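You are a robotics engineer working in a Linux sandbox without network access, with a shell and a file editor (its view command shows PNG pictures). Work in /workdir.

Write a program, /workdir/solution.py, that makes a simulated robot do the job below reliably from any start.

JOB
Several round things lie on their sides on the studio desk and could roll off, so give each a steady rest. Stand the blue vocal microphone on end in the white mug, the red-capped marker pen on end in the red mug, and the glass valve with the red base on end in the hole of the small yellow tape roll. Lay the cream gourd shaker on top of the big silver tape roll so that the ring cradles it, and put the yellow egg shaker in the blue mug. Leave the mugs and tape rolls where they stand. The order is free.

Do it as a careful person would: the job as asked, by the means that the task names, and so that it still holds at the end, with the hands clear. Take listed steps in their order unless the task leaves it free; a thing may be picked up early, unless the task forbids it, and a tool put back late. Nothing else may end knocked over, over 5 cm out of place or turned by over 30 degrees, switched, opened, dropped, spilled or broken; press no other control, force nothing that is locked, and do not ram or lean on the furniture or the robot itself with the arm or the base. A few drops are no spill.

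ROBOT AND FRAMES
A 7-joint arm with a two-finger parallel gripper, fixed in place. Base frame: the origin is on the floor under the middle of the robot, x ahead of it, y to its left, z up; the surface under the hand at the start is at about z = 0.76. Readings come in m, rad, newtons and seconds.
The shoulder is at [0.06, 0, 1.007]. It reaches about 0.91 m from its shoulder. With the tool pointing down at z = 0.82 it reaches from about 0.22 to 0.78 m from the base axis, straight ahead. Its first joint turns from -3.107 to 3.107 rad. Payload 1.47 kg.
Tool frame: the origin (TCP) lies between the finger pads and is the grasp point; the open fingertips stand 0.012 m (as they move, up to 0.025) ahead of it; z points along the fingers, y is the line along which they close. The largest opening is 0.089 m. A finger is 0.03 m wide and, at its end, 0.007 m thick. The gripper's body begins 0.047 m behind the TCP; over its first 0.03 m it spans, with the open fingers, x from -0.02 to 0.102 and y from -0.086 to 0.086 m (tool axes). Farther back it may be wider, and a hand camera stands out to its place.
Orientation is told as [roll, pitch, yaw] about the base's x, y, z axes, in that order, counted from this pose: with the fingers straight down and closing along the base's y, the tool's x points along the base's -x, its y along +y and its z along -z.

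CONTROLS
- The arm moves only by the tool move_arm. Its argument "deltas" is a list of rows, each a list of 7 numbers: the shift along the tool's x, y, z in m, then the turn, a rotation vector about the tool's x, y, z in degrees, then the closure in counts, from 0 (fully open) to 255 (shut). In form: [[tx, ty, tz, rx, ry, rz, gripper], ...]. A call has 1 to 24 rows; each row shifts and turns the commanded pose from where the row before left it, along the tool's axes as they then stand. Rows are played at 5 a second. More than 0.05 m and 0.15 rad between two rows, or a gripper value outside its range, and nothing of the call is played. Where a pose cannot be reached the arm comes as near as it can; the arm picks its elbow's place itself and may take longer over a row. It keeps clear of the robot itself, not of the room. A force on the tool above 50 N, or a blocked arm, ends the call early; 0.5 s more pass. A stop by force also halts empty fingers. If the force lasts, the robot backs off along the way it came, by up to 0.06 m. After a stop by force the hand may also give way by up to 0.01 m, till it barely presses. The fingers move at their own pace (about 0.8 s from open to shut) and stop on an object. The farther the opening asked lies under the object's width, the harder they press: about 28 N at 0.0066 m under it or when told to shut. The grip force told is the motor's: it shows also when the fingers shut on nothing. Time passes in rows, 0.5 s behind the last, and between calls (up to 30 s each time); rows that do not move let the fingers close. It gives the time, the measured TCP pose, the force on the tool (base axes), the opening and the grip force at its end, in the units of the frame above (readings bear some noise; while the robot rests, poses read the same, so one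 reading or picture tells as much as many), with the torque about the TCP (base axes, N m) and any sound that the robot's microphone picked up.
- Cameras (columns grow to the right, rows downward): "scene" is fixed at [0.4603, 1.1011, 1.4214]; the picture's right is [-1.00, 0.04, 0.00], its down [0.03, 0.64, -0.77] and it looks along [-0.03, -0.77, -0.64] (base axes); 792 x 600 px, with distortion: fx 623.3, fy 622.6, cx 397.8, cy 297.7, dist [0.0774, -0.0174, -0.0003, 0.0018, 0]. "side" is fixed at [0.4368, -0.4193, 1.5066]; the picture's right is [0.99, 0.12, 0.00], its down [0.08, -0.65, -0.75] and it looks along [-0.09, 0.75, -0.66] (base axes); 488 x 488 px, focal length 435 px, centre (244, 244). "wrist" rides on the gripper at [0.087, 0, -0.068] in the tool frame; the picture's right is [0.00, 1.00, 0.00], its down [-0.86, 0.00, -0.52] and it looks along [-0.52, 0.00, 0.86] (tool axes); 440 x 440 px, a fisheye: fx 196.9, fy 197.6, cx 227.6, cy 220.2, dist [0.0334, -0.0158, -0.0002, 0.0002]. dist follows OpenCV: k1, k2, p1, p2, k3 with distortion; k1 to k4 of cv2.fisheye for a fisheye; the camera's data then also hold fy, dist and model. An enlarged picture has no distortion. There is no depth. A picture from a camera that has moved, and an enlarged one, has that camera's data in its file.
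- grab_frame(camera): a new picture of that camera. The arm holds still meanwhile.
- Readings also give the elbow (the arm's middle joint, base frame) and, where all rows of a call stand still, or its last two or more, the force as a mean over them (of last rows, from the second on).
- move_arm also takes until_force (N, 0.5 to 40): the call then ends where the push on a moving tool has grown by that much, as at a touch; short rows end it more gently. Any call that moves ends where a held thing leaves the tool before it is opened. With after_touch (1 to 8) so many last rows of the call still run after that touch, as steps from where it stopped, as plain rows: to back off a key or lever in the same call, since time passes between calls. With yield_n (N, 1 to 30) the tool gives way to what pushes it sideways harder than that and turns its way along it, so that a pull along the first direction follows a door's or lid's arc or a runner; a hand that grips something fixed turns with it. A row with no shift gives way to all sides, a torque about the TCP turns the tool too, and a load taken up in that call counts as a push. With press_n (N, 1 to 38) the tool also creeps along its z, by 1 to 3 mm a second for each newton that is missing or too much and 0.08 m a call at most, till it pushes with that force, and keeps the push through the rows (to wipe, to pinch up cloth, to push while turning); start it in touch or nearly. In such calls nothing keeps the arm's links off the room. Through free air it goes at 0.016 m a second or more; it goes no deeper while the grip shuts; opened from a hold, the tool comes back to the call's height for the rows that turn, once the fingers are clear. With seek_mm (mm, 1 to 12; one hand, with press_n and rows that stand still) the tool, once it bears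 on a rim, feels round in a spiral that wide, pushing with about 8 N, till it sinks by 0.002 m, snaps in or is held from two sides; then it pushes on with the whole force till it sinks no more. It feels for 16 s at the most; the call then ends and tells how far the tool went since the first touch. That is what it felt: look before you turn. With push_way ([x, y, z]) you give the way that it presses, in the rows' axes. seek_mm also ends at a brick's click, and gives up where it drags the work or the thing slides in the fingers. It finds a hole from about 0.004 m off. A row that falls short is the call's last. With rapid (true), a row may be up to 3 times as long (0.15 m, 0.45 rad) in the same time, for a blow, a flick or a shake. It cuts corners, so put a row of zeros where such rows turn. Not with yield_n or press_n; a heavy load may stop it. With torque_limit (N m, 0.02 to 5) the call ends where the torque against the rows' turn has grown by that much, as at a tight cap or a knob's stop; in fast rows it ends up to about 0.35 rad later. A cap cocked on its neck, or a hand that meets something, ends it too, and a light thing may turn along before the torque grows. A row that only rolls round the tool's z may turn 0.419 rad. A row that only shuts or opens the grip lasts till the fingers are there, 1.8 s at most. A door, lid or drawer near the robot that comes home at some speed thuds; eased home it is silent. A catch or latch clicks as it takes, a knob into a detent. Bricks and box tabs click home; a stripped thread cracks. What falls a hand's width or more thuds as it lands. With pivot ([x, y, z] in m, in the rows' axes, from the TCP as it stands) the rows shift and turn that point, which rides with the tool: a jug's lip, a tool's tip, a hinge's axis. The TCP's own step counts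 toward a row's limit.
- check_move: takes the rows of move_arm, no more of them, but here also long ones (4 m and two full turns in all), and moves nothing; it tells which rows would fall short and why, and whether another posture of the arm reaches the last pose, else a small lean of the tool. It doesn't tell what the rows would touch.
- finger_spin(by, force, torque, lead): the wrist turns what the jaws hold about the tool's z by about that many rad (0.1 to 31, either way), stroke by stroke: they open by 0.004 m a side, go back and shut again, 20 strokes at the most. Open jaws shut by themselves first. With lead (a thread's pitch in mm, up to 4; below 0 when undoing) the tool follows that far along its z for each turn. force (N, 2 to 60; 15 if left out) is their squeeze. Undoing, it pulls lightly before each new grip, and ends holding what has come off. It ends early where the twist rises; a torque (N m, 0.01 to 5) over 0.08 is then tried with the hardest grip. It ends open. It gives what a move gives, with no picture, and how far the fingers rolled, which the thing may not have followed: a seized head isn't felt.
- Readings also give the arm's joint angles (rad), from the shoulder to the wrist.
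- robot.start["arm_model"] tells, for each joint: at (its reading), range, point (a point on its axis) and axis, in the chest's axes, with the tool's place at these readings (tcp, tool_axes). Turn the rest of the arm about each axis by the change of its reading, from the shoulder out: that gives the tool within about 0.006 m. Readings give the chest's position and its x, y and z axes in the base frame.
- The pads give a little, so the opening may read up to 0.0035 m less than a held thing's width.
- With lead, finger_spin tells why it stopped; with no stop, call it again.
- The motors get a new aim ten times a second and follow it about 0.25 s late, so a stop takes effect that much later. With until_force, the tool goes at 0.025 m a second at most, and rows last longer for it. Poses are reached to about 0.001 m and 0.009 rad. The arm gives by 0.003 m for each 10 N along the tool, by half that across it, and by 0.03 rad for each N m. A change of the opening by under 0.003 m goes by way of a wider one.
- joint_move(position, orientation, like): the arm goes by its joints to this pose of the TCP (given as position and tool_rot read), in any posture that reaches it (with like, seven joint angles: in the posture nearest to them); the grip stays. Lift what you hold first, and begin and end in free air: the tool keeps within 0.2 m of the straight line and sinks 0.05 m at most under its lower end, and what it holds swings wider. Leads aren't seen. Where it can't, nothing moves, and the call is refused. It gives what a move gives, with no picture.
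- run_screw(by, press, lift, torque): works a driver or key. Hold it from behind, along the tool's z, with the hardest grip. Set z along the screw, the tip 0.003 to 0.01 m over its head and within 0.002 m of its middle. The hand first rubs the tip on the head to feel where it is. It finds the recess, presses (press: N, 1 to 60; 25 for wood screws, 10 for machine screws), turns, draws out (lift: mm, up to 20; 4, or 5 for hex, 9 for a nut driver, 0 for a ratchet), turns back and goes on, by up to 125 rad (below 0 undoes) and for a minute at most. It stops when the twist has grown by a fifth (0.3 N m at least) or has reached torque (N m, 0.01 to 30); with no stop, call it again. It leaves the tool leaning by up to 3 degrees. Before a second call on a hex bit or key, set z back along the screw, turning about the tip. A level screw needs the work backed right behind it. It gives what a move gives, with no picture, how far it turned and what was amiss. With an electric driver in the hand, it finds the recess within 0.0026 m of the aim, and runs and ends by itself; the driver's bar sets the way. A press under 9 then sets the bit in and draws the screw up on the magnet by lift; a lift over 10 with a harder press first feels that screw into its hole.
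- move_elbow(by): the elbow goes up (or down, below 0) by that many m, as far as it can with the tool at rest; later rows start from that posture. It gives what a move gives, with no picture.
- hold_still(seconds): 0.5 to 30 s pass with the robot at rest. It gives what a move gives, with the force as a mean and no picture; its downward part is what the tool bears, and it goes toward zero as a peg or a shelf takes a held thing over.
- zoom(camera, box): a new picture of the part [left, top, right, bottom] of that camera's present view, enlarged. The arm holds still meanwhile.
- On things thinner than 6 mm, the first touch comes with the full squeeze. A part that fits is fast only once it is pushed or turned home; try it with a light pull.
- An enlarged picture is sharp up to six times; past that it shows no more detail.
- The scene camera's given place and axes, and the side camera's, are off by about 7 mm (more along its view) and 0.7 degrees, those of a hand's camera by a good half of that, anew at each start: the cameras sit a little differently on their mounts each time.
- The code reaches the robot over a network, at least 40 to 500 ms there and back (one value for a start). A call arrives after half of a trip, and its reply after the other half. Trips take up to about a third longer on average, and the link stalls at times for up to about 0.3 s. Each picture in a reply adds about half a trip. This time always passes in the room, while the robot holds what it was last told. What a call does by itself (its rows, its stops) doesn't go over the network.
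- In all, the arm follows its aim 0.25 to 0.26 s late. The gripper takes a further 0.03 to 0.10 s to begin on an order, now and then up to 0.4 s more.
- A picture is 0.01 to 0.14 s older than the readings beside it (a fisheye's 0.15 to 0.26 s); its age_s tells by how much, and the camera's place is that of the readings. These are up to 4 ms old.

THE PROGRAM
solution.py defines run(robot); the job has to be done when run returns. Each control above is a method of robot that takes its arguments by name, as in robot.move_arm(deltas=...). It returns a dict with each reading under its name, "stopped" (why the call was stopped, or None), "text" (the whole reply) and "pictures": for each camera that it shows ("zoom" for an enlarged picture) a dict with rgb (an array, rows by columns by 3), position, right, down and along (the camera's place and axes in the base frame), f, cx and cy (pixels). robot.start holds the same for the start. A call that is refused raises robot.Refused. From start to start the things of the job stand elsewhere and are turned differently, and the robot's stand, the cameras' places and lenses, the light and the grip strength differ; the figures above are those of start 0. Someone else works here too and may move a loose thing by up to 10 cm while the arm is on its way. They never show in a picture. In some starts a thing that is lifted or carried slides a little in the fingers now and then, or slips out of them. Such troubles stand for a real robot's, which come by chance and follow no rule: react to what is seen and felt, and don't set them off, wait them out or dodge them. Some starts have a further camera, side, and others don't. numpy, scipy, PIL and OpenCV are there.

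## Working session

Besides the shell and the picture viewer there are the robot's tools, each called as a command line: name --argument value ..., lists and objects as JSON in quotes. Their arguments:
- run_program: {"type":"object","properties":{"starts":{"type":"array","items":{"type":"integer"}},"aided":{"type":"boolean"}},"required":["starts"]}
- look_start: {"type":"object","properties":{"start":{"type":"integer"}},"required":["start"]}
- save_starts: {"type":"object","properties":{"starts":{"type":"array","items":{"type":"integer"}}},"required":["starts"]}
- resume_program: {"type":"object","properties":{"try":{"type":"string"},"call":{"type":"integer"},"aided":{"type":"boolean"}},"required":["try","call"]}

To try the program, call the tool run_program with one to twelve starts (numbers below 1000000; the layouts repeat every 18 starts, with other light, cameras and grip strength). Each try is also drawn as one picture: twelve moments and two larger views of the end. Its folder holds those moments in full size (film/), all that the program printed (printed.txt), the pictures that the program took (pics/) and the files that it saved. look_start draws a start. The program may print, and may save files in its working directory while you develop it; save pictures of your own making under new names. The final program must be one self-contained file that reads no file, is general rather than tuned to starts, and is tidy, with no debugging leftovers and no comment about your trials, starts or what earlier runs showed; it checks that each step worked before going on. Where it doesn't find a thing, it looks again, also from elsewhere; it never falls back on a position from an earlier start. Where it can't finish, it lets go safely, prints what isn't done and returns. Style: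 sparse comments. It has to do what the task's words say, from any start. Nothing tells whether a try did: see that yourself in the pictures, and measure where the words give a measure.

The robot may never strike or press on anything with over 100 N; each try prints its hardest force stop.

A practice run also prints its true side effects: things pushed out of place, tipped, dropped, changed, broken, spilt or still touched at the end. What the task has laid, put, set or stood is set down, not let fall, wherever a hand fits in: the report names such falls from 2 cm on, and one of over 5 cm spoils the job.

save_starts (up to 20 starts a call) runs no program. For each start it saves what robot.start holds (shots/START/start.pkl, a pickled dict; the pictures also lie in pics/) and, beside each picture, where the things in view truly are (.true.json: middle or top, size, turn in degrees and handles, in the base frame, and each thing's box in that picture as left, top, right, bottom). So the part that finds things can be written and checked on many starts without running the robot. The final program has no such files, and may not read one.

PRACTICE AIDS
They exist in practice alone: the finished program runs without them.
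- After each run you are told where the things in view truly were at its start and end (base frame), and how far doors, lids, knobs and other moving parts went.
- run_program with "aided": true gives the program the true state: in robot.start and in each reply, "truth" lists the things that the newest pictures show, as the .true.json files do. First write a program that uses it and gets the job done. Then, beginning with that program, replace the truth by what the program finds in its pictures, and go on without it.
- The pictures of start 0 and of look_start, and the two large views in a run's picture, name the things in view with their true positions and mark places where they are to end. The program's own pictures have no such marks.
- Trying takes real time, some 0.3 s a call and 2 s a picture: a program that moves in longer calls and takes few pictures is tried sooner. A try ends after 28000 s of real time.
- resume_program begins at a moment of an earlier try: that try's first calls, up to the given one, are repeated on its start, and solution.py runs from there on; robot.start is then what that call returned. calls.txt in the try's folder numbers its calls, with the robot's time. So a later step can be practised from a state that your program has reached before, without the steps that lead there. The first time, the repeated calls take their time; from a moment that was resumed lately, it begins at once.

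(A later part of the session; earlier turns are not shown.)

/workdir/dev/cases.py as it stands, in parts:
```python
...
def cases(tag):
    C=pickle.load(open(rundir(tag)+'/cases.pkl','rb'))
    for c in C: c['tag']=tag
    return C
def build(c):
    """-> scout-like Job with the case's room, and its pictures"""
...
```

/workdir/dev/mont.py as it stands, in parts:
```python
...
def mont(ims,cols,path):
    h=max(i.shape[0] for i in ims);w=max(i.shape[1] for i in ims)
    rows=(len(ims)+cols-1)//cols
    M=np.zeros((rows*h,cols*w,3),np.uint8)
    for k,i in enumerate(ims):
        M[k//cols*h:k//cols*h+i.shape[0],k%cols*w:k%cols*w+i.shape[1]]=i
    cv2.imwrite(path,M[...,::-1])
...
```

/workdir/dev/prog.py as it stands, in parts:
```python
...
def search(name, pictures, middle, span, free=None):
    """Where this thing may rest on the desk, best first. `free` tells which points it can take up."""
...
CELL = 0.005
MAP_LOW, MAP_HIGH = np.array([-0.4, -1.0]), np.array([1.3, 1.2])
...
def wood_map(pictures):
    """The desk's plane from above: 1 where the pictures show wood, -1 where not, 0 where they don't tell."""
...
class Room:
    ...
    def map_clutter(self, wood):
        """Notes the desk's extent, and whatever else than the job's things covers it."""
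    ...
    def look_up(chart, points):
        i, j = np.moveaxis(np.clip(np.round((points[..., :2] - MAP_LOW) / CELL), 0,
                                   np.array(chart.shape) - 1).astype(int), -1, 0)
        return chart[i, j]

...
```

run_program --starts '[131,132,133,134,135,136,137,138,139,140,141,142]' --aided true

```text
start 131: the program ran to its end; ended at 790 s after 600 calls; force stops 0; side effects: none; picture: runs/027_start131/film.png
truly, at the start (base frame, m): gourd shaker middle [0.648, -0.502, 0.795], turned -107.0 degrees; duct tape middle [0.463, -0.317, 0.784], turned 39.0 degrees; egg shaker middle [0.358, 0.125, 0.781], turned -111.0 degrees; mug middle [0.818, -0.022, 0.807], turned 0.0 degrees; marker pen middle [0.58, 0.043, 0.769], turned 144.0 degrees; mug middle [0.373, -0.146, 0.807], turned 24.0 degrees; vocal microphone middle [0.719, -0.159, 0.784], turned 121.0 degrees; mug middle [0.78, -0.38, 0.807], turned -90.0 degrees; amplifier valve middle [0.501, -0.105, 0.775], turned 161.0 degrees; insulating tape middle [0.6, -0.302, 0.769], turned 180.0 degrees
truly, at the end (base frame, m): gourd shaker middle [0.463, -0.321, 0.842], turned 179.0 degrees; duct tape middle [0.463, -0.317, 0.784], turned 39.0 degrees; egg shaker middle [0.342, 0.046, 0.781], turned -114.0 degrees; mug middle [0.818, -0.022, 0.807], turned 0.0 degrees; marker pen middle [0.354, -0.153, 0.834], turned -116.0 degrees; mug middle [0.373, -0.146, 0.807], turned 24.0 degrees; vocal microphone middle [0.779, -0.356, 0.872], turned 26.0 degrees; mug middle [0.78, -0.38, 0.807], turned -90.0 degrees; amplifier valve middle [0.601, -0.303, 0.807], turned -7.0 degrees; insulating tape middle [0.6, -0.302, 0.769], turned 180.0 degrees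; computer mouse middle [0.935, -0.127, 0.777], turned 175.0 degrees; keyboard c six key middle [0.937, -0.268, 0.8], turned to -0.0 degrees (shut 0.0, open 2.0); keyboard b five key middle [0.96, -0.263, 0.8], turned to -0.0 degrees (shut 0.0, open 2.0); keyboard a five key middle [0.987, -0.255, 0.8], turned to -0.0 degrees (shut 0.0, open 2.0); keyboard g five key middle [1.012, -0.255, 0.8], turned to -0.0 degrees (shut 0.0, open 2.0); keyboard a sharp five key middle [0.974, -0.294, 0.808], turned to -0.0 degrees (shut 0.0, open 2.0)
truly, parts that move: transport remote save button slides from 0 (shut) to 4 (open) mm: -0 at the start, -0 to -0 on the way, -0 at the end; transport remote record button slides from 0 (shut) to 4 (open) mm: -0 at the start, -0 to -0 on the way, -0 at the end; transport remote tempo knob turns from 0 (shut) to 270 (open) degrees: 180 at the start, 180 to 180 on the way, 180 at the end; transport remote play button slides from 0 (shut) to 4 (open) mm: -0 at the start, -0 to -0 on the way, -0 at the end; transport remote stop button slides from 0 (shut) to 4 (open) mm: -0 at the start, -0 to -0 on the way, -0 at the end; keyboard c six key turns from 0 (shut) to 2 (open) degrees: -0 at the start, -0 to -0 on the way, -0 at the end; keyboard b five key turns from 0 (shut) to 2 (open) degrees: -0 at the start, -0 to -0 on the way, -0 at the end; keyboard a five key turns from 0 (shut) to 2 (open) degrees: -0 at the start, -0 to -0 on the way, -0 at the end
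Trouble: the egg is gone from its place
Trouble: the egg is not to be seen
REFUSED joint_move it found no way there; nothing moved
REFUSED joint_move it found no way there; nothing moved
Trouble: the egg is not to be seen
Trouble: the egg is not to be seen
Trouble: the egg is not to be seen
Trouble: the egg is not to be seen
Trouble: the egg is not to be seen
CRASH Overdue('601 calls 718s')
wall 718s cpu 114s calls 601 rss 230MB

start 132: the program ran to its end; ended at 273 s after 186 calls; force stops 0; side effects: none; picture: runs/027_start132/film.png
truly, at the start (base frame, m): gourd shaker middle [0.783, 0.087, 0.795], turned -135.0 degrees; duct tape middle [0.409, 0.192, 0.784], turned -46.0 degrees; egg shaker middle [0.217, 0.351, 0.781], turned -87.0 degrees; mug middle [0.55, 0.655, 0.807], turned 92.0 degrees; marker pen middle [0.404, 0.55, 0.769], turned 123.0 degrees; mug middle [0.295, 0.295, 0.807], turned -135.0 degrees; vocal microphone middle [0.583, 0.527, 0.784], turned -45.0 degrees; mug middle [0.745, 0.281, 0.807], turned 113.0 degrees; amplifier valve middle [0.244, 0.426, 0.775], turned -140.0 degrees; insulating tape middle [0.573, 0.337, 0.769], turned 0.0 degrees; right gooseneck lamp switch middle [0.668, -0.081, 0.789], turned to 38.0 degrees (shut 0.0, open 38.0)
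truly, at the end (base frame, m): gourd shaker middle [0.406, 0.197, 0.842], turned -108.0 degrees; duct tape middle [0.409, 0.192, 0.784], turned -46.0 degrees; egg shaker middle [0.558, 0.636, 0.789], turned 167.0 degrees; mug middle [0.548, 0.654, 0.807], turned 92.0 degrees; marker pen middle [0.306, 0.309, 0.834], turned -176.0 degrees; mug middle [0.295, 0.295, 0.807], turned -135.0 degrees; vocal microphone middle [0.75, 0.267, 0.872], turned 50.0 degrees; mug middle [0.745, 0.281, 0.807], turned 113.0 degrees; amplifier valve middle [0.574, 0.337, 0.807], turned 54.0 degrees; insulating tape middle [0.573, 0.337, 0.769], turned 0.0 degrees
truly, parts that move: right gooseneck lamp switch turns from 0 (shut) to 38 (open) degrees: 38 at the start, 38 to 38 on the way, 38 at the end; keyboard c six key turns from 0 (shut) to 2 (open) degrees: -0 at the start, -0 to -0 on the way, -0 at the end; keyboard b five key turns from 0 (shut) to 2 (open) degrees: -0 at the start, -0 to -0 on the way, -0 at the end; keyboard a five key turns from 0 (shut) to 2 (open) degrees: -0 at the start, -0 to -0 on the way, -0 at the end; keyboard a sharp five key turns from 0 (shut) to 2 (open) degrees: -0 at the start, -0 to -0 on the way, -0 at the end; transport remote save button slides from 0 (shut) to 4 (open) mm: -0 at the start, -0 to -0 on the way, -0 at the end; transport remote record button slides from 0 (shut) to 4 (open) mm: -0 at the start, -0 to -0 on the way, -0 at the end; transport remote tempo knob turns from 0 (shut) to 270 (open) degrees: 180 at the start, 180 to 180 on the way, 180 at the end
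All five things are at rest.
wall 331s cpu 48s calls 186 rss 218MB

start 133: the program ran to its end; ended at 317 s after 239 calls; force stops 0; side effects: none; picture: runs/027_start133/film.png
truly, at the start (base frame, m): gourd shaker middle [0.88, 0.125, 0.795], turned -47.0 degrees; duct tape middle [0.451, 0.18, 0.784], turned 142.0 degrees; egg shaker middle [0.321, 0.443, 0.781], turned -153.0 degrees; mug middle [0.554, 0.61, 0.807], turned -53.0 degrees; marker pen middle [0.438, 0.451, 0.769], turned 51.0 degrees; mug middle [0.317, 0.246, 0.807], turned -135.0 degrees; vocal microphone middle [0.605, 0.478, 0.784], turned -45.0 degrees; mug middle [0.766, 0.359, 0.807], turned -45.0 degrees; amplifier valve middle [0.42, 0.326, 0.775], turned -70.0 degrees; insulating tape middle [0.56, 0.291, 0.769], turned -149.0 degrees
truly, at the end (base frame, m): gourd shaker middle [0.451, 0.179, 0.843], turned -96.0 degrees; duct tape middle [0.451, 0.179, 0.784], turned 142.0 degrees; egg shaker middle [0.543, 0.626, 0.788], turned 125.0 degrees; mug middle [0.554, 0.609, 0.807], turned -51.0 degrees; marker pen middle [0.332, 0.258, 0.834], turned -53.0 degrees; mug middle [0.317, 0.246, 0.807], turned -135.0 degrees; vocal microphone middle [0.753, 0.37, 0.872], turned 66.0 degrees; mug middle [0.766, 0.359, 0.807], turned -45.0 degrees; amplifier valve middle [0.56, 0.291, 0.807], turned 66.0 degrees; insulating tape middle [0.56, 0.291, 0.769], turned -149.0 degrees
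truly, parts that move: desk writing board slides from 0 (shut) to 320 (open) mm: 0 at the start, 0 to 0 on the way, 0 at the end; transport remote save button slides from 0 (shut) to 4 (open) mm: -0 at the start, -0 to -0 on the way, -0 at the end; right gooseneck lamp switch turns from 0 (shut) to 38 (open) degrees: 38 at the start, 38 to 38 on the way, 38 at the end; transport remote record button slides from 0 (shut) to 4 (open) mm: -0 at the start, -0 to -0 on the way, -0 at the end; transport remote tempo knob turns from 0 (shut) to 270 (open) degrees: 180 at the start, 180 to 180 on the way, 180 at the end; transport remote play button slides from 0 (shut) to 4 (open) mm: -0 at the start, -0 to -0 on the way, -0 at the end; keyboard c six key turns from 0 (shut) to 2 (open) degrees: -0 at the start, -0 to -0 on the way, -0 at the end; keyboard b five key turns from 0 (shut) to 2 (open) degrees: -0 at the start, -0 to -0 on the way, -0 at the end
REFUSED joint_move it found no way there; nothing moved
All five things are at rest.
wall 389s cpu 65s calls 239 rss 241MB

start 134: the program ran to its end; ended at 313 s after 192 calls; force stops 0; side effects: none; picture: runs/027_start134/film.png
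truly, at the start (base frame, m): gourd shaker middle [0.436, -0.443, 0.795], turned -122.0 degrees; duct tape middle [0.46, -0.261, 0.784], turned -108.0 degrees; egg shaker middle [0.354, 0.052, 0.781], turned -69.0 degrees; mug middle [0.818, 0.114, 0.807], turned 0.0 degrees; marker pen middle [0.595, 0.078, 0.769], turned -69.0 degrees; mug middle [0.347, -0.091, 0.807], turned 6.0 degrees; vocal microphone middle [0.755, -0.096, 0.784], turned 167.0 degrees; mug middle [0.759, -0.385, 0.807], turned 36.0 degrees; amplifier valve middle [0.501, 0.003, 0.775], turned -42.0 degrees; insulating tape middle [0.594, -0.212, 0.769], turned -12.0 degrees; right gooseneck lamp switch middle [0.415, -0.579, 0.789], turned to 38.0 degrees (shut 0.0, open 38.0)
truly, at the end (base frame, m): gourd shaker middle [0.456, -0.262, 0.842], turned -132.0 degrees; duct tape middle [0.46, -0.261, 0.784], turned -108.0 degrees; egg shaker middle [0.798, 0.118, 0.788], turned -95.0 degrees; mug middle [0.818, 0.113, 0.807], turned 0.0 degrees; marker pen middle [0.327, -0.091, 0.834], turned -164.0 degrees; mug middle [0.347, -0.091, 0.807], turned 6.0 degrees; vocal microphone middle [0.744, -0.395, 0.872], turned 14.0 degrees; mug middle [0.759, -0.385, 0.807], turned 36.0 degrees; amplifier valve middle [0.594, -0.211, 0.807], turned -6.0 degrees; insulating tape middle [0.594, -0.212, 0.769], turned -12.0 degrees
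truly, parts that move: right gooseneck lamp switch turns from 0 (shut) to 38 (open) degrees: 38 at the start, 38 to 38 on the way, 38 at the end; desk writing board slides from 0 (shut) to 320 (open) mm: 0 at the start, 0 to 0 on the way, 0 at the end; transport remote save button slides from 0 (shut) to 4 (open) mm: -0 at the start, -0 to -0 on the way, -0 at the end; transport remote record button slides from 0 (shut) to 4 (open) mm: -0 at the start, -0 to -0 on the way, -0 at the end; transport remote tempo knob turns from 0 (shut) to 270 (open) degrees: 180 at the start, 180 to 180 on the way, 180 at the end; transport remote play button slides from 0 (shut) to 4 (open) mm: -0 at the start, -0 to -0 on the way, -0 at the end; keyboard c six key turns from 0 (shut) to 2 (open) degrees: -0 at the start, -0 to -0 on the way, -0 at the end; keyboard b five key turns from 0 (shut) to 2 (open) degrees: -0 at the start, -0 to -0 on the way, -0 at the end
REFUSED joint_move it found no way there; nothing moved
All five things are at rest.
wall 370s cpu 59s calls 192 rss 205MB

start 135: the program ran to its end; ended at 307 s after 190 calls; force stops 0; side effects: none; picture: runs/027_start135/film.png
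truly, at the start (base frame, m): gourd shaker middle [0.475, 0.133, 0.795], turned 13.0 degrees; duct tape middle [0.567, -0.024, 0.784], turned 138.0 degrees; egg shaker middle [0.27, 0.502, 0.781], turned 89.0 degrees; mug middle [0.542, 0.614, 0.807], turned 45.0 degrees; marker pen middle [0.368, 0.577, 0.769], turned 155.0 degrees; mug middle [0.365, 0.228, 0.807], turned 56.0 degrees; vocal microphone middle [0.629, 0.456, 0.784], turned -148.0 degrees; mug middle [0.769, 0.313, 0.807], turned 78.0 degrees; amplifier valve middle [0.395, 0.396, 0.775], turned -180.0 degrees; insulating tape middle [0.586, 0.262, 0.769], turned -135.0 degrees; right gooseneck lamp switch middle [0.668, -0.081, 0.789], turned to 38.0 degrees (shut 0.0, open 38.0)
truly, at the end (base frame, m): gourd shaker middle [0.566, -0.024, 0.843], turned -132.0 degrees; duct tape middle [0.567, -0.024, 0.784], turned 138.0 degrees; egg shaker middle [0.527, 0.606, 0.788], turned 116.0 degrees; mug middle [0.539, 0.611, 0.807], turned 44.0 degrees; marker pen middle [0.354, 0.214, 0.834], turned -118.0 degrees; mug middle [0.365, 0.228, 0.807], turned 56.0 degrees; vocal microphone middle [0.762, 0.297, 0.872], turned 62.0 degrees; mug middle [0.769, 0.313, 0.807], turned 78.0 degrees; amplifier valve middle [0.586, 0.262, 0.807], turned 30.0 degrees; insulating tape middle [0.586, 0.262, 0.769], turned -135.0 degrees
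truly, parts that move: right gooseneck lamp switch turns from 0 (shut) to 38 (open) degrees: 38 at the start, 38 to 38 on the way, 38 at the end; transport remote save button slides from 0 (shut) to 4 (open) mm: -0 at the start, -0 to -0 on the way, -0 at the end; keyboard c six key turns from 0 (shut) to 2 (open) degrees: -0 at the start, -0 to -0 on the way, -0 at the end; transport remote record button slides from 0 (shut) to 4 (open) mm: -0 at the start, -0 to -0 on the way, -0 at the end; keyboard b five key turns from 0 (shut) to 2 (open) degrees: -0 at the start, -0 to -0 on the way, -0 at the end; transport remote play button slides from 0 (shut) to 4 (open) mm: -0 at the start, -0 to -0 on the way, -0 at the end; transport remote tempo knob turns from 0 (shut) to 270 (open) degrees: 180 at the start, 180 to 180 on the way, 180 at the end; transport remote stop button slides from 0 (shut) to 4 (open) mm: -0 at the start, -0 to -0 on the way, -0 at the end
REFUSED joint_move it found no way there; nothing moved
All five things are at rest.
wall 381s cpu 56s calls 190 rss 217MB

start 136: the program ran to its end; ended at 306 s after 210 calls; force stops 0; side effects: none; picture: runs/027_start136/film.png
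truly, at the start (base frame, m): gourd shaker middle [0.634, 0.025, 0.795], turned -158.0 degrees; duct tape middle [0.45, 0.126, 0.784], turned -28.0 degrees; egg shaker middle [0.234, 0.473, 0.781], turned -135.0 degrees; mug middle [0.509, 0.694, 0.807], turned 156.0 degrees; marker pen middle [0.356, 0.557, 0.769], turned -108.0 degrees; mug middle [0.253, 0.324, 0.807], turned -68.0 degrees; vocal microphone middle [0.653, 0.547, 0.784], turned -154.0 degrees; mug middle [0.74, 0.363, 0.807], turned 167.0 degrees; amplifier valve middle [0.43, 0.4, 0.775], turned 6.0 degrees; insulating tape middle [0.556, 0.333, 0.769], turned -101.0 degrees
truly, at the end (base frame, m): gourd shaker middle [0.447, 0.123, 0.842], turned -131.0 degrees; duct tape middle [0.45, 0.126, 0.784], turned -28.0 degrees; egg shaker middle [0.521, 0.689, 0.793], turned 141.0 degrees; mug middle [0.508, 0.692, 0.807], turned 155.0 degrees; marker pen middle [0.246, 0.341, 0.834], turned 172.0 degrees; mug middle [0.253, 0.324, 0.807], turned -68.0 degrees; vocal microphone middle [0.753, 0.357, 0.872], turned 89.0 degrees; mug middle [0.74, 0.363, 0.807], turned 167.0 degrees; amplifier valve middle [0.557, 0.334, 0.807], turned 55.0 degrees; insulating tape middle [0.556, 0.333, 0.769], turned -101.0 degrees
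truly, parts that move: keyboard c six key turns from 0 (shut) to 2 (open) degrees: -0 at the start, -0 to -0 on the way, -0 at the end; keyboard b five key turns from 0 (shut) to 2 (open) degrees: -0 at the start, -0 to -0 on the way, -0 at the end; transport remote save button slides from 0 (shut) to 4 (open) mm: -0 at the start, -0 to -0 on the way, -0 at the end; transport remote record button slides from 0 (shut) to 4 (open) mm: -0 at the start, -0 to -0 on the way, -0 at the end; transport remote tempo knob turns from 0 (shut) to 270 (open) degrees: 180 at the start, 180 to 180 on the way, 180 at the end; right gooseneck lamp switch turns from 0 (shut) to 38 (open) degrees: 38 at the start, 38 to 38 on the way, 38 at the end; transport remote play button slides from 0 (shut) to 4 (open) mm: -0 at the start, -0 to -0 on the way, -0 at the end; transport remote stop button slides from 0 (shut) to 4 (open) mm: -0 at the start, -0 to -0 on the way, -0 at the end
All five things are at rest.
wall 354s cpu 53s calls 210 rss 217MB

start 137: the program ran to its end; ended at 284 s after 195 calls; force stops 0; side effects: none; picture: runs/027_start137/film.png
truly, at the start (base frame, m): gourd shaker middle [0.774, 0.053, 0.795], turned -176.0 degrees; duct tape middle [0.474, 0.03, 0.784], turned 16.0 degrees; egg shaker middle [0.157, 0.46, 0.781], turned -148.0 degrees; mug middle [0.492, 0.665, 0.807], turned 45.0 degrees; marker pen middle [0.37, 0.648, 0.769], turned -135.0 degrees; mug middle [0.339, 0.253, 0.807], turned -12.0 degrees; vocal microphone middle [0.496, 0.518, 0.784], turned -62.0 degrees; mug middle [0.703, 0.38, 0.807], turned 167.0 degrees; amplifier valve middle [0.247, 0.367, 0.775], turned 139.0 degrees; insulating tape middle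 [0.525, 0.367, 0.769], turned 44.0 degrees
truly, at the end (base frame, m): gourd shaker middle [0.472, 0.031, 0.843], turned 96.0 degrees; duct tape middle [0.474, 0.03, 0.784], turned 16.0 degrees; egg shaker middle [0.476, 0.657, 0.788], turned 146.0 degrees; mug middle [0.491, 0.664, 0.807], turned 45.0 degrees; marker pen middle [0.32, 0.257, 0.834], turned -55.0 degrees; mug middle [0.339, 0.253, 0.807], turned -12.0 degrees; vocal microphone middle [0.718, 0.376, 0.872], turned 66.0 degrees; mug middle [0.703, 0.38, 0.807], turned 167.0 degrees; amplifier valve middle [0.526, 0.367, 0.807], turned 42.0 degrees; insulating tape middle [0.525, 0.367, 0.769], turned 44.0 degrees
truly, parts that move: right gooseneck lamp switch turns from 0 (shut) to 38 (open) degrees: 38 at the start, 38 to 38 on the way, 38 at the end; desk writing board slides from 0 (shut) to 320 (open) mm: 0 at the start, 0 to 0 on the way, 0 at the end; keyboard c six key turns from 0 (shut) to 2 (open) degrees: -0 at the start, -0 to -0 on the way, -0 at the end; keyboard b five key turns from 0 (shut) to 2 (open) degrees: -0 at the start, -0 to -0 on the way, -0 at the end; transport remote save button slides from 0 (shut) to 4 (open) mm: -0 at the start, -0 to -0 on the way, -0 at the end; keyboard a five key turns from 0 (shut) to 2 (open) degrees: -0 at the start, -0 to -0 on the way, -0 at the end; transport remote record button slides from 0 (shut) to 4 (open) mm: -0 at the start, -0 to -0 on the way, -0 at the end; transport remote tempo knob turns from 0 (shut) to 270 (open) degrees: 180 at the start, 180 to 180 on the way, 180 at the end
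All five things are at rest.
wall 337s cpu 48s calls 195 rss 205MB

start 138: the program ran to its end; ended at 336 s after 237 calls; force stops 0; side effects: none; picture: runs/027_start138/film.png
truly, at the start (base frame, m): gourd shaker middle [0.677, 0.158, 0.795], turned 51.0 degrees; duct tape middle [0.412, 0.158, 0.784], turned -98.0 degrees; egg shaker middle [0.078, 0.465, 0.781], turned 170.0 degrees; mug middle [0.49, 0.667, 0.807], turned 45.0 degrees; marker pen middle [0.256, 0.563, 0.769], turned -69.0 degrees; mug middle [0.27, 0.228, 0.807], turned -125.0 degrees; vocal microphone middle [0.525, 0.476, 0.784], turned -131.0 degrees; mug middle [0.716, 0.377, 0.807], turned -75.0 degrees; amplifier valve middle [0.406, 0.397, 0.775], turned 152.0 degrees; insulating tape middle [0.534, 0.315, 0.769], turned -135.0 degrees; desk writing board middle [0.392, 0.452, 0.679], slid to 0.0 (shut 0.0, open 0.32)
truly, at the end (base frame, m): gourd shaker middle [0.408, 0.157, 0.842], turned 23.0 degrees; duct tape middle [0.412, 0.158, 0.784], turned -98.0 degrees; egg shaker middle [0.471, 0.656, 0.788], turned 113.0 degrees; mug middle [0.485, 0.666, 0.807], turned 45.0 degrees; marker pen middle [0.277, 0.243, 0.834], turned -80.0 degrees; mug middle [0.27, 0.228, 0.807], turned -125.0 degrees; vocal microphone middle [0.707, 0.395, 0.872], turned 68.0 degrees; mug middle [0.716, 0.377, 0.807], turned -75.0 degrees; amplifier valve middle [0.534, 0.314, 0.807], turned 26.0 degrees; insulating tape middle [0.533, 0.314, 0.769], turned -135.0 degrees
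truly, parts that move: desk writing board slides from 0 (shut) to 320 (open) mm: 0 at the start, 0 to 0 on the way, 0 at the end; right gooseneck lamp switch turns from 0 (shut) to 38 (open) degrees: 38 at the start, 38 to 38 on the way, 38 at the end; transport remote save button slides from 0 (shut) to 4 (open) mm: -0 at the start, -0 to -0 on the way, -0 at the end; transport remote record button slides from 0 (shut) to 4 (open) mm: -0 at the start, -0 to -0 on the way, -0 at the end; keyboard c six key turns from 0 (shut) to 2 (open) degrees: -0 at the start, -0 to -0 on the way, -0 at the end; transport remote tempo knob turns from 0 (shut) to 270 (open) degrees: 180 at the start, 180 to 180 on the way, 180 at the end; transport remote play button slides from 0 (shut) to 4 (open) mm: -0 at the start, -0 to -0 on the way, -0 at the end; transport remote stop button slides from 0 (shut) to 4 (open) mm: -0 at the start, -0 to -0 on the way, -0 at the end
Trouble: the held thing left the tool; the commanded pose is now the measured one
All five things are at rest.
wall 408s cpu 62s calls 237 rss 218MB

start 139: the program ran to its end; ended at 318 s after 205 calls; force stops 0; side effects: none; picture: runs/027_start139/film.png
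truly, at the start (base frame, m): gourd shaker middle [0.822, 0.022, 0.795], turned -150.0 degrees; duct tape middle [0.418, 0.105, 0.784], turned 156.0 degrees; egg shaker middle [0.349, 0.575, 0.781], turned 112.0 degrees; mug middle [0.478, 0.636, 0.807], turned -121.0 degrees; marker pen middle [0.391, 0.486, 0.769], turned -135.0 degrees; mug middle [0.231, 0.286, 0.807], turned -165.0 degrees; vocal microphone middle [0.547, 0.553, 0.784], turned 139.0 degrees; mug middle [0.717, 0.338, 0.807], turned -104.0 degrees; amplifier valve middle [0.417, 0.413, 0.775], turned 138.0 degrees; insulating tape middle [0.494, 0.288, 0.769], turned 119.0 degrees; right gooseneck lamp switch middle [0.668, -0.081, 0.789], turned to 38.0 degrees (shut 0.0, open 38.0)
truly, at the end (base frame, m): gourd shaker middle [0.417, 0.106, 0.843], turned -72.0 degrees; duct tape middle [0.418, 0.105, 0.784], turned 156.0 degrees; egg shaker middle [0.488, 0.649, 0.788], turned 129.0 degrees; mug middle [0.475, 0.634, 0.807], turned -118.0 degrees; marker pen middle [0.248, 0.291, 0.834], turned 157.0 degrees; mug middle [0.231, 0.286, 0.807], turned -165.0 degrees; vocal microphone middle [0.721, 0.358, 0.872], turned 50.0 degrees; mug middle [0.717, 0.338, 0.807], turned -104.0 degrees; amplifier valve middle [0.493, 0.287, 0.807], turned 18.0 degrees; insulating tape middle [0.494, 0.288, 0.769], turned 119.0 degrees
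truly, parts that move: right gooseneck lamp switch turns from 0 (shut) to 38 (open) degrees: 38 at the start, 38 to 38 on the way, 38 at the end; desk writing board slides from 0 (shut) to 320 (open) mm: 0 at the start, 0 to 0 on the way, 0 at the end; transport remote save button slides from 0 (shut) to 4 (open) mm: -0 at the start, -0 to -0 on the way, -0 at the end; transport remote record button slides from 0 (shut) to 4 (open) mm: -0 at the start, -0 to -0 on the way, -0 at the end; transport remote tempo knob turns from 0 (shut) to 270 (open) degrees: 180 at the start, 180 to 180 on the way, 180 at the end; transport remote play button slides from 0 (shut) to 4 (open) mm: -0 at the start, -0 to -0 on the way, -0 at the end; keyboard c six key turns from 0 (shut) to 2 (open) degrees: -0 at the start, -0 to -0 on the way, -0 at the end; keyboard b five key turns from 0 (shut) to 2 (open) degrees: -0 at the start, -0 to -0 on the way, -0 at the end
All five things are at rest.
wall 354s cpu 49s calls 205 rss 216MB

start 140: the program ran to its end; ended at 355 s after 195 calls; force stops 0; side effects: none; picture: runs/027_start140/film.png
truly, at the start (base frame, m): gourd shaker middle [0.607, 0.192, 0.795], turned 94.0 degrees; duct tape middle [0.45, 0.103, 0.784], turned -160.0 degrees; egg shaker middle [0.344, 0.568, 0.781], turned 5.0 degrees; mug middle [0.489, 0.682, 0.807], turned 20.0 degrees; marker pen middle [0.412, 0.52, 0.769], turned 58.0 degrees; mug middle [0.328, 0.298, 0.807], turned 122.0 degrees; vocal microphone middle [0.557, 0.529, 0.784], turned -58.0 degrees; mug middle [0.753, 0.383, 0.807], turned 118.0 degrees; amplifier valve middle [0.409, 0.388, 0.775], turned 130.0 degrees; insulating tape middle [0.554, 0.337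, 0.769], turned 26.0 degrees
truly, at the end (base frame, m): gourd shaker middle [0.448, 0.099, 0.841], turned 85.0 degrees; duct tape middle [0.45, 0.104, 0.784], turned -161.0 degrees; egg shaker middle [0.475, 0.68, 0.789], turned -24.0 degrees; mug middle [0.488, 0.683, 0.807], turned 20.0 degrees; marker pen middle [0.337, 0.284, 0.834], turned -39.0 degrees; mug middle [0.328, 0.298, 0.807], turned 122.0 degrees; vocal microphone middle [0.758, 0.368, 0.872], turned 66.0 degrees; mug middle [0.753, 0.383, 0.807], turned 118.0 degrees; amplifier valve middle [0.553, 0.338, 0.807], turned 30.0 degrees; insulating tape middle [0.554, 0.337, 0.769], turned 26.0 degrees
truly, parts that move: right gooseneck lamp switch turns from 0 (shut) to 38 (open) degrees: 38 at the start, 38 to 38 on the way, 38 at the end; desk writing board slides from 0 (shut) to 320 (open) mm: 0 at the start, 0 to 0 on the way, 0 at the end; keyboard c six key turns from 0 (shut) to 2 (open) degrees: -0 at the start, -0 to -0 on the way, -0 at the end; keyboard b five key turns from 0 (shut) to 2 (open) degrees: -0 at the start, -0 to -0 on the way, -0 at the end; keyboard a five key turns from 0 (shut) to 2 (open) degrees: -0 at the start, -0 to -0 on the way, -0 at the end; keyboard a sharp five key turns from 0 (shut) to 2 (open) degrees: -0 at the start, -0 to -0 on the way, -0 at the end; transport remote save button slides from 0 (shut) to 4 (open) mm: -0 at the start, -0 to -0 on the way, -0 at the end; transport remote record button slides from 0 (shut) to 4 (open) mm: -0 at the start, -0 to -0 on the way, -0 at the end
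REFUSED joint_move it found no way there; nothing moved
All five things are at rest.
wall 377s cpu 49s calls 195 rss 215MB

start 141: the program ran to its end; ended at 278 s after 185 calls; force stops 0; side effects: none; picture: runs/027_start141/film.png
truly, at the start (base frame, m): gourd shaker middle [0.697, 0.011, 0.795], turned 65.0 degrees; duct tape middle [0.489, 0.036, 0.784], turned 115.0 degrees; egg shaker middle [0.251, 0.377, 0.781], turned 95.0 degrees; mug middle [0.551, 0.605, 0.807], turned 45.0 degrees; marker pen middle [0.437, 0.522, 0.769], turned -7.0 degrees; mug middle [0.331, 0.196, 0.807], turned 27.0 degrees; vocal microphone middle [0.557, 0.402, 0.784], turned 144.0 degrees; mug middle [0.783, 0.304, 0.807], turned 106.0 degrees; amplifier valve middle [0.362, 0.337, 0.775], turned -112.0 degrees; insulating tape middle [0.595, 0.253, 0.769], turned -135.0 degrees
truly, at the end (base frame, m): gourd shaker middle [0.488, 0.032, 0.842], turned 73.0 degrees; duct tape middle [0.489, 0.036, 0.784], turned 115.0 degrees; egg shaker middle [0.537, 0.595, 0.788], turned 93.0 degrees; mug middle [0.548, 0.602, 0.807], turned 45.0 degrees; marker pen middle [0.316, 0.187, 0.834], turned -100.0 degrees; mug middle [0.331, 0.196, 0.807], turned 27.0 degrees; vocal microphone middle [0.785, 0.291, 0.872], turned 54.0 degrees; mug middle [0.783, 0.304, 0.807], turned 106.0 degrees; amplifier valve middle [0.596, 0.253, 0.807], turned 54.0 degrees; insulating tape middle [0.595, 0.253, 0.769], turned -135.0 degrees
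truly, parts that move: keyboard c six key turns from 0 (shut) to 2 (open) degrees: -0 at the start, -0 to -0 on the way, -0 at the end; transport remote save button slides from 0 (shut) to 4 (open) mm: -0 at the start, -0 to -0 on the way, -0 at the end; keyboard b five key turns from 0 (shut) to 2 (open) degrees: -0 at the start, -0 to -0 on the way, -0 at the end; transport remote record button slides from 0 (shut) to 4 (open) mm: -0 at the start, -0 to -0 on the way, -0 at the end; keyboard a sharp five key turns from 0 (shut) to 2 (open) degrees: -0 at the start, -0 to -0 on the way, -0 at the end; transport remote tempo knob turns from 0 (shut) to 270 (open) degrees: 180 at the start, 180 to 180 on the way, 180 at the end; right gooseneck lamp switch turns from 0 (shut) to 38 (open) degrees: 38 at the start, 38 to 38 on the way, 38 at the end; transport remote play button slides from 0 (shut) to 4 (open) mm: -0 at the start, -0 to -0 on the way, -0 at the end
All five things are at rest.
wall 350s cpu 55s calls 185 rss 216MB

start 142: the program ran to its end; ended at 287 s after 198 calls; force stops 0; side effects: none; picture: runs/027_start142/film.png
truly, at the start (base frame, m): gourd shaker middle [0.807, 0.054, 0.795], turned -76.0 degrees; duct tape middle [0.424, 0.112, 0.784], turned -72.0 degrees; egg shaker middle [0.135, 0.383, 0.781], turned -14.0 degrees; mug middle [0.464, 0.692, 0.807], turned 45.0 degrees; marker pen middle [0.364, 0.593, 0.769], turned -119.0 degrees; mug middle [0.327, 0.263, 0.807], turned 34.0 degrees; vocal microphone middle [0.496, 0.584, 0.784], turned 128.0 degrees; mug middle [0.68, 0.259, 0.807], turned -69.0 degrees; amplifier valve middle [0.339, 0.432, 0.775], turned 80.0 degrees; insulating tape middle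 [0.615, 0.371, 0.769], turned -51.0 degrees
truly, at the end (base frame, m): gourd shaker middle [0.428, 0.114, 0.841], turned -145.0 degrees; duct tape middle [0.424, 0.112, 0.784], turned -72.0 degrees; egg shaker middle [0.452, 0.684, 0.788], turned -14.0 degrees; mug middle [0.464, 0.692, 0.807], turned 45.0 degrees; marker pen middle [0.312, 0.253, 0.834], turned -56.0 degrees; mug middle [0.327, 0.263, 0.807], turned 34.0 degrees; vocal microphone middle [0.674, 0.275, 0.872], turned 34.0 degrees; mug middle [0.68, 0.259, 0.807], turned -69.0 degrees; amplifier valve middle [0.614, 0.37, 0.807], turned 42.0 degrees; insulating tape middle [0.615, 0.37, 0.769], turned -51.0 degrees
truly, parts that move: desk writing board slides from 0 (shut) to 320 (open) mm: 0 at the start, 0 to 0 on the way, 0 at the end; keyboard c six key turns from 0 (shut) to 2 (open) degrees: -0 at the start, -0 to -0 on the way, -0 at the end; keyboard b five key turns from 0 (shut) to 2 (open) degrees: -0 at the start, -0 to -0 on the way, -0 at the end; keyboard a five key turns from 0 (shut) to 2 (open) degrees: -0 at the start, -0 to -0 on the way, -0 at the end; keyboard a sharp five key turns from 0 (shut) to 2 (open) degrees: -0 at the start, -0 to -0 on the way, -0 at the end; transport remote save button slides from 0 (shut) to 4 (open) mm: -0 at the start, -0 to -0 on the way, -0 at the end; transport remote record button slides from 0 (shut) to 4 (open) mm: -0 at the start, -0 to -0 on the way, -0 at the end; transport remote play button slides from 0 (shut) to 4 (open) mm: -0 at the start, -0 to -0 on the way, -0 at the end
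All five things are at rest.
wall 337s cpu 46s calls 198 rss 217MB
```

```bash
cd /workdir; head -40 runs/027_start131/dbg.txt | cut -c1-220
```

```text
 10   10.9s cpu   1 find red mug n3 True 0.48 at [356.0, -153.0] err[0.0, 1.0, 0.0]
 10   10.9s cpu   2 find blue mug n3 False None
 10   10.9s cpu   3 find silver roll n3 True 0.68 at [463.0, -314.0] err[-0.0, 3.0, -0.0]
 10   10.9s cpu   3 find yellow roll n3 True 0.54 at [599.0, -299.0] err[-1.0, 3.0, 0.0]
 10   10.9s cpu   5 find white mug n3 True 0.54 at [783.0, -361.0] err[3.0, 0.0, 0.0]
 10   10.9s cpu   7 find blue mug n5 True 0.55 at [800.0, -21.0] err[1.0, 1.0, 0.0]
 10   10.9s cpu   8 find microphone n5 True 0.78 at [720.0, -158.0] err[1.0, 1.0, -3.0] yaw 31/31 elev 3/tilt0 z[0.759, 0.808]
 10   10.9s cpu   9 find gourd n5 True 0.68 at [648.0, -503.0] err[0.0, -1.0, 0.0] yaw 75/-107 elev 0/tilt0 z[0.76, 0.83]
 10   10.9s cpu  10 find egg n5 True 0.92 at [359.0, 125.0] err[1.0, 0.0, 1.0] yaw 157/159 elev -0/tilt0 z[0.76, 0.803]
 10   10.9s cpu  11 find pen n5 True 0.75 at [580.0, 41.0] err[-0.0, -2.0, -0.0] yaw 143/144 elev -0/tilt0 z[0.76, 0.778]
 10   10.9s cpu  12 find valve n5 True 0.69 at [501.0, -104.0] err[-0.0, 1.0, 0.0] yaw 71/71 elev -0/tilt0 z[0.76, 0.791]
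 16   34.0s cpu  16 survey {'scene': [-0.9, 1.8, 2.3, -7.9, -2.2, -2.0], 'wrist': [-0.3, 1.5, -3.1, 1.4, 2.1, 0.3], 'side': [-0.1, -0.8, -0.5, 3.4, -1.8, 0.6]} lamp [415.0, -600.0] 
    red mug 0.57; silver roll 0.65; yellow roll 0.34; white mug 0.69; blue mug 0.41; microphone 0.78; gourd 0.68; egg 0.92; pen 0.75; valve 0.69 handles [(24, 24.0), (-88, -90.0), (0, 0.0)]
 18   42.1s cpu  18 choose egg final cost0.2 tilt0 pitch-0 s-4 w68 [0.4, -0.3, 0.0, 2.7, 0.0, 0.8, 0.8]
 21   43.2s cpu  18 find egg n2 False 0.92 at [359.0, 125.0] err[17.0, 79.0, 1.0] yaw 157/156 elev -0/tilt0 z[0.76, 0.803]
 24   43.2s cpu  19 find egg n3 False 0.92 at [359.0, 125.0] err[17.0, 79.0, 1.0] yaw 157/156 elev -0/tilt0 z[0.76, 0.803]
 24   43.2s cpu  19 pick_up TROUBLE the egg is gone from its place
 28   49.1s cpu  19 recovered
 41   60.7s cpu  20 find egg n4 False 0.92 at [359.0, 125.0] err[17.0, 79.0, 1.0] yaw 157/156 elev -0/tilt0 z[0.76, 0.803]
 41   60.7s cpu  21 examine egg [359.0, 125.0, 782.0] False False
 49   72.0s cpu  21 find egg n4 False 0.92 at [359.0, 125.0] err[17.0, 79.0, 1.0] yaw 157/156 elev -0/tilt0 z[0.76, 0.803]
 49   72.0s cpu  23 examine egg [801.0, -9.0, 789.0] False False
 65   91.8s cpu  24 find egg n4 False 0.92 at [359.0, 125.0] err[17.0, 79.0, 1.0] yaw 157/156 elev -0/tilt0 z[0.76, 0.803]
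 65   91.8s cpu  25 examine egg [791.0, -10.0, 789.0] False False
 81  115.0s cpu  26 find egg n4 False 0.92 at [359.0, 125.0] err[17.0, 79.0, 1.0] yaw 157/156 elev -0/tilt0 z[0.76, 0.803]
 81  115.0s cpu  28 examine egg [813.0, -33.0, 789.0] False False
 81  115.0s cpu  28 sought ('egg',) False
 81  115.0s cpu  28 stow TROUBLE the egg is not to be seen
 85  122.0s cpu  28 recovered
 87  131.2s cpu  33 choose gourd final cost0.5 tilt31 pitch30 s2 w89 [-0.5, 1.0, -0.0, 1.1, -0.6, 0.9, -1.5]
 90  132.2s cpu  33 find gourd n2 True 0.45 at [649.0, -504.0] err[1.0, -2.0, -0.0] yaw 75/-107 elev -0/tilt0 z[0.76, 0.83]
 94  140.4s cpu  33 picked gourd w70.3 [0.7, -0.0, 3.9]
 96  144.1s cpu  34 carry placings cost1.3 tilt31 to go [-0.0, 0.0, -1.0] w70.3 [-0.5, 0.6, -0.0, 1.5, -0.4, 1.5, -0.4]
100  145.1s cpu  35 gauge gourd 0.35 [0.33, 0.41, 0.1] moved [-0.4, 0.1, -0.0] 1.8deg err[-1.0, 1.0, 1.0] yaw -0/-180 elev -2/tilt7 z[0.835, 0.913] w70.3
100  145.1s cpu  35 find silver roll n3 True 0.38 at [463.0, -317.0] err[0.0, -0.0, -0.0]
101  147.3s cpu  35 carry placings cost1.4 tilt29 to go [1.0, -0.0, -0.0] w70.3 [-0.5, 0.5, -0.0, 1.6, -0.3, 1.4, -0.4]
103  151.5s cpu  35   stopped: stopped in row 10: the force on the tool changed by as much as was asked; the commanded pose now lies on the row's line, as far along as the tool got [0.8, 0.2, 0.9]
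103  151.5s cpu  35 lower short 5.0 [0.8, 0.2, 0.9] stopped in row 10: the force on the tool changed by as much as was asked; the commanded pose now lies on the row's line, as far along as the tool got
109  157.0s cpu  35 let go
113  158.1s cpu  36 at_rest gourd n3 True True 0.33 off[-1.0, -5.0, 83.0] err[-1.0, -1.0, 1.0] yaw -180/179 elev -0/tilt3 z[0.805, 0.88]
```

```bash
cd /workdir; export OPENBLAS_NUM_THREADS=1; cat > v/x.py <<'EOF'
import sys,time; sys.path.insert(0,'/workdir/dev')
from cases import *
tag='027_start131'
C=cases(tag); c0=[c for c in C if c['call']==10][-1]; job,pics=build(c0); wood=wood_map(pics)
job.room.map_clutter(wood)
print('inland at egg',job.room.look_up(job.room.inland,np.array([[.342,.046,0],[.358,.125,0]])))
def chart(a): return cv2.cvtColor(np.clip(a,0,255).astype(np.uint8),cv2.COLOR_GRAY2RGB)
a=chart(wood*127+128); b=chart(job.room.inland*1000+40*(job.room.inland>0)); b[job.room.clutter<=0]=(255,0,0)
for im in (a,b):
    i,j=((np.array([.342,.046])-MAP_LOW)/CELL).astype(int); cv2.circle(im,(int(j),int(i)),4,(255,255,0),1)
ims=[cv2.resize(x,(520,400)) for x in (a,b)]+[cv2.resize(p.rgb.astype(np.uint8),(520,400)) for p in pics]
c=[c for c in C if c['call']==41][0]; j2,p2=build(c)
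ims+=[cv2.resize(p.rgb.astype(np.uint8),(520,400)) for p in p2[:2]]
mont(ims,3,'/workdir/v/a.png')
print([ (t.score,t.centre) for t in search('egg',p2,np.array([.359,.125,.78]),0.13)])
EOF
python v/x.py
```

```text
inland at egg [0. 0.]
[(0.8339434677769225, array([0.34159548, 0.04660533, 0.78149987])), (0.598669286824624, array([0.34621594, 0.04483867, 0.78149999]))]
```

View /workdir/v/a.png

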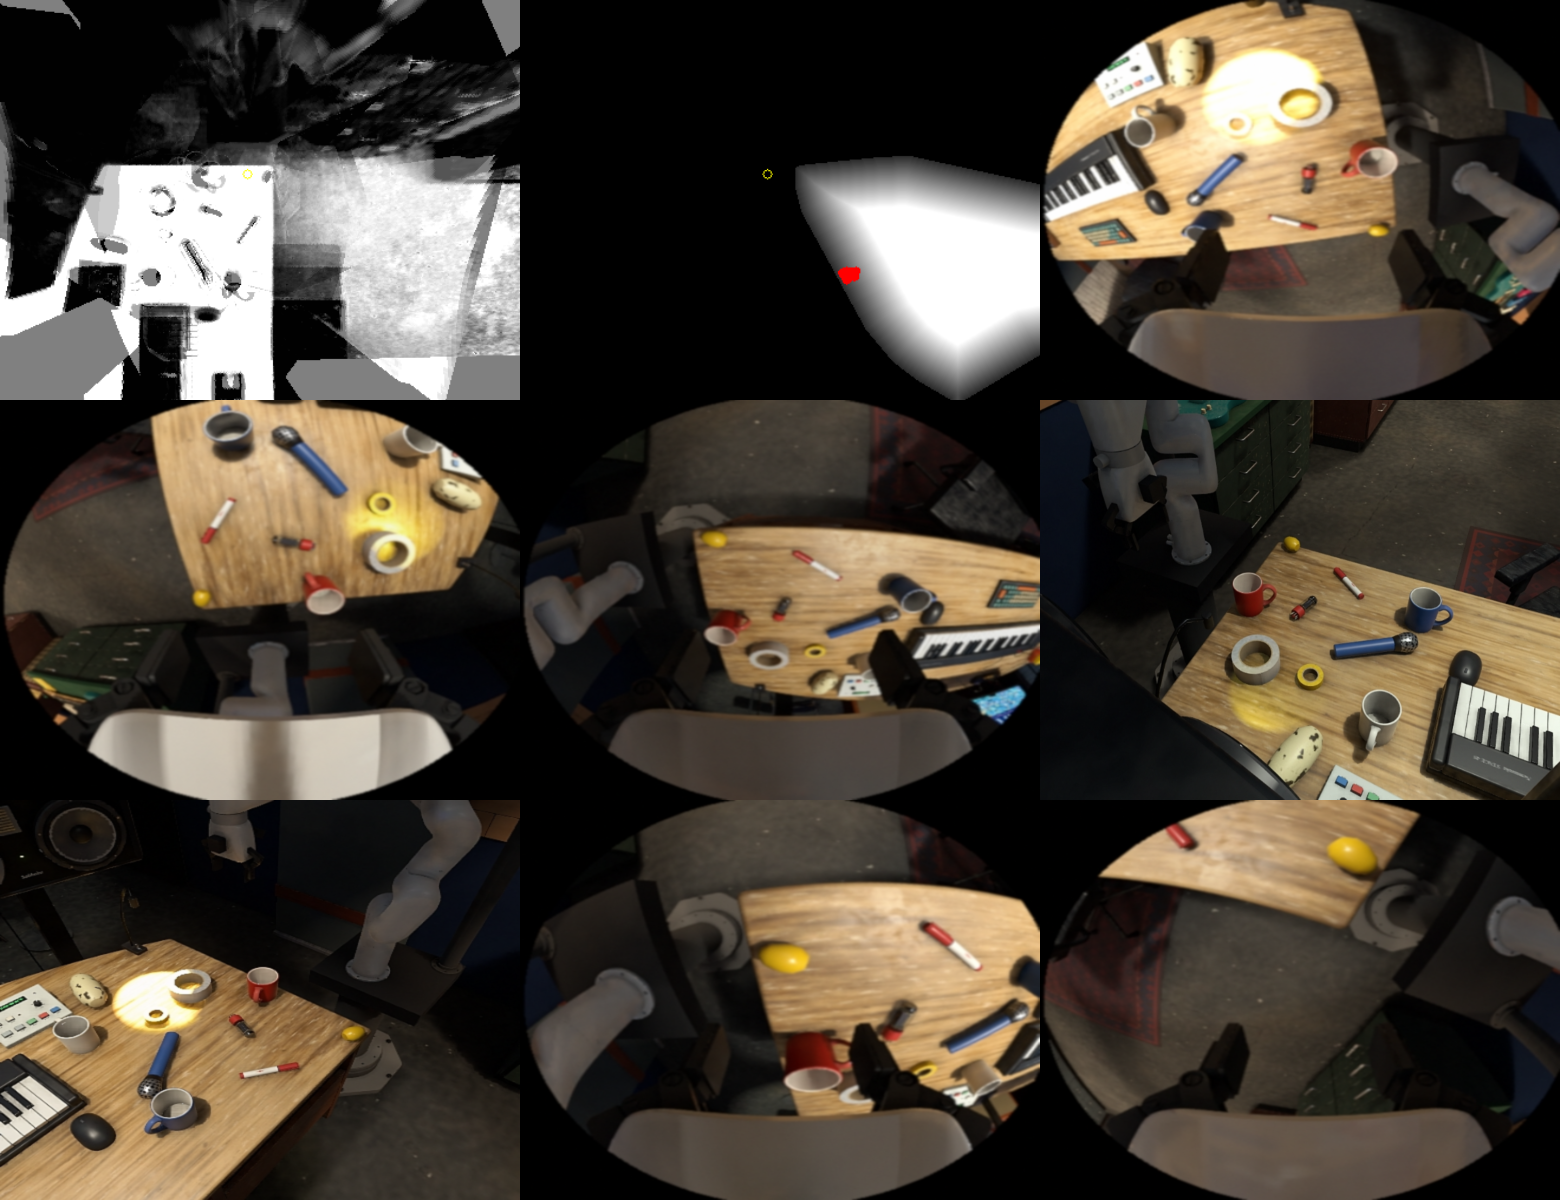

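```bash
cd /workdir; cat dev/t_survey.py dev/logs.py dev/t_lamp.py dev/mont.py; ls runs | wc -l; ls -d runs/02*/cases.pkl | wc -l; df -h . | tail -1; ls shots | wc -l
```

```text
import sys,time; sys.path.insert(0,'/workdir/dev')
from prog import *; import prog; from logs import *; from truth import convert,truth
def true_things(s):
    T=truth(s%18); return {n:Thing(n,*SHAPES[n].lying(c[:2],np.array(np.arctan2(u[1],u[0])))) for n,(c,u,y) in T.items()},T
def replay_survey(tag,verbose=True):
    L=load_log(tag); s=int(tag.split('start')[1]); TT,T=true_things(s)
    rob=Replay(L); job=Job(rob); job.planner.route=lambda a,b,*k:[b]
    def jump(g):
        while rob.i+1<len(L) and L[rob.i+1][0]=='joint_move': job.arm.order(rob.joint_move)
    job.arm.jump=jump
    of=job.find
    def find(name,pictures,*a):
        t=time.time(); r=of(name,pictures,*a); t=time.time()-t
        tf=fit(TT[name],pictures,0.004); th=job.room.things.get(name)
        e=th and 1000*norm(level(th.centre-TT[name].centre))
        if verbose and (not r or e>6 or th.score<0.42 or t>4):
            print(f'  {name:12s} n{len(pictures)} found {r} sc {th.score if th else 0:.2f} err {e or 0:.0f} truefit {tf.score:.2f}',[round(match(tf,[p]),2) for p in pictures],f'{t:.1f}s')
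        return r
    job.find=find
    t=time.time()
    try: job.survey()
    except End as e: print('end',e)
    print(tag,f'{time.time()-t:.0f}s',' '.join(f"{n[:5]} {th.score:.2f}/{1000*norm(level(th.centre-TT[n].centre)):.1f}" for n,th in job.room.things.items()),'| handles',[round(np.degrees(angle_between(h,heading(np.radians(T[m][2]))))) for m,h in job.room.handles.items()])
    return job
if __name__=='__main__':
    for tag in sys.argv[1:]: replay_survey(tag)
import sys,pickle,glob,os,cv2,numpy as np,json
sys.path.insert(0,'/workdir/dev')
def rundir(tag): return glob.glob(f'/workdir/runs/{tag}*')[0] if not os.path.isdir(f'/workdir/runs/{tag}') else f'/workdir/runs/{tag}'
def load_log(tag):
    d=rundir(tag); log=pickle.load(open(d+'/log.pkl','rb')); files=sorted(glob.glob(d+'/pics/*.png')); k=0
    for i,(n,a,r) in enumerate(log):
        if isinstance(r,str): continue
        if i==0:
            for c,p in r['pictures'].items(): p['file']=f'{d}/pics/000_{c}.png'
            files=[f for f in files if not os.path.basename(f).startswith('000_')]
        else:
            for c,p in r['pictures'].items(): p['file']=files[k]; k+=1
    return log
def full(r):
    r=dict(r); r['pictures']={c:dict(p,rgb=cv2.imread(p['file'])[...,::-1].copy()) for c,p in r['pictures'].items()}; return r
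class End(BaseException): pass
class Replay:
    class Refused(Exception): pass
    def __init__(s,log): s.log=log; s.i=0; s.start=s.last=full(log[0][2])
    def __getattr__(s,name):
        def call(**k):
            s.i+=1
            if s.i>=len(s.log) or s.log[s.i][0]!=name: raise End(f'{s.i} {name}')
            r=s.log[s.i][2]
            if isinstance(r,str): raise s.Refused(r)
            s.last=full(r); return s.last
        return call
import sys,time; sys.path.insert(0,'/workdir/dev')
from prog import *; from truth import *; from mont import mont
cal=pickle.load(open('dev/cal.pkl','rb'))
def room_of(s,calibrated=True,cams=('scene','side','wrist')):
    st=load(s); T=truth(s); room=Room()
    p=np.array(st['position'])
    P=[Picture(st['pictures'][c],cal[s].get(c,np.zeros(6))*calibrated,lambda e,x,n:hand_hides(p,TOOL_DOWN,WIDEST,e,x)) for c in cams]
    wood=wood_map(P); room.lamp=find_lamp(wood)
    for n,(c,u,y) in T.items():
        c,u=SHAPES[n].lying(c[:2],np.array(np.arctan2(u[1],u[0]))); room.things[n]=Thing(n,c,u)
        if 'mug' in n: room.handles[n]=dirv(y)
    room.map_clutter(wood)
    return st,room,wood,P
if __name__=='__main__':
    ims=[];R=[]
    for s in range(18):
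        t=time.time(); st,room,wood,P=room_of(s); R.append(room)
        l2=room_of(s,False,('scene','wrist'))[1].lamp
        f=lambda l:None if l is None else (np.round(l[0][:2],3).tolist(),round(np.degrees(np.arctan2(l[1][1,0],l[1][0,0]))))
        print(s,f(room.lamp),f(l2),[round(np.degrees(angle_between(find_handle(room.things[m],P),room.handles[m]))) for m in room.handles],round(time.time()-t,1))
        im=np.repeat(((wood+1)*127).astype(np.uint8)[...,None],3,2); im[room.clutter<0]=(255,0,0); im[(room.inland>0)&(room.inland<.008)]=(0,255,0); ims.append(im[60:,60:400])
    pickle.dump(R,open('dev/rooms.pkl','wb'))
    mont(ims[:12],4,'v/a.png')
import sys,pickle,numpy as np,cv2
def load(s): return pickle.load(open(f'/workdir/shots/{s}/start.pkl','rb'))
def mont(ims,cols,path):
    h=max(i.shape[0] for i in ims);w=max(i.shape[1] for i in ims)
    rows=(len(ims)+cols-1)//cols
    M=np.zeros((rows*h,cols*w,3),np.uint8)
    for k,i in enumerate(ims):
        M[k//cols*h:k//cols*h+i.shape[0],k%cols*w:k%cols*w+i.shape[1]]=i
    cv2.imwrite(path,M[...,::-1])
if __name__=='__main__':
    for g in range(3):
        mont([load(s)['pictures']['scene']['rgb'] for s in range(g*6,g*6+6)],2,f'/workdir/v/scene{g}.png')
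    mont([load(s)['pictures']['wrist']['rgb'] for s in range(0,12)],4,f'/workdir/v/wrist.png')
    mont([load(s)['pictures']['side']['rgb'] for s in range(0,12)],4,f'/workdir/v/side.png')
114
64
/dev/vda        252G  3.9G   78G   5% /
36
```

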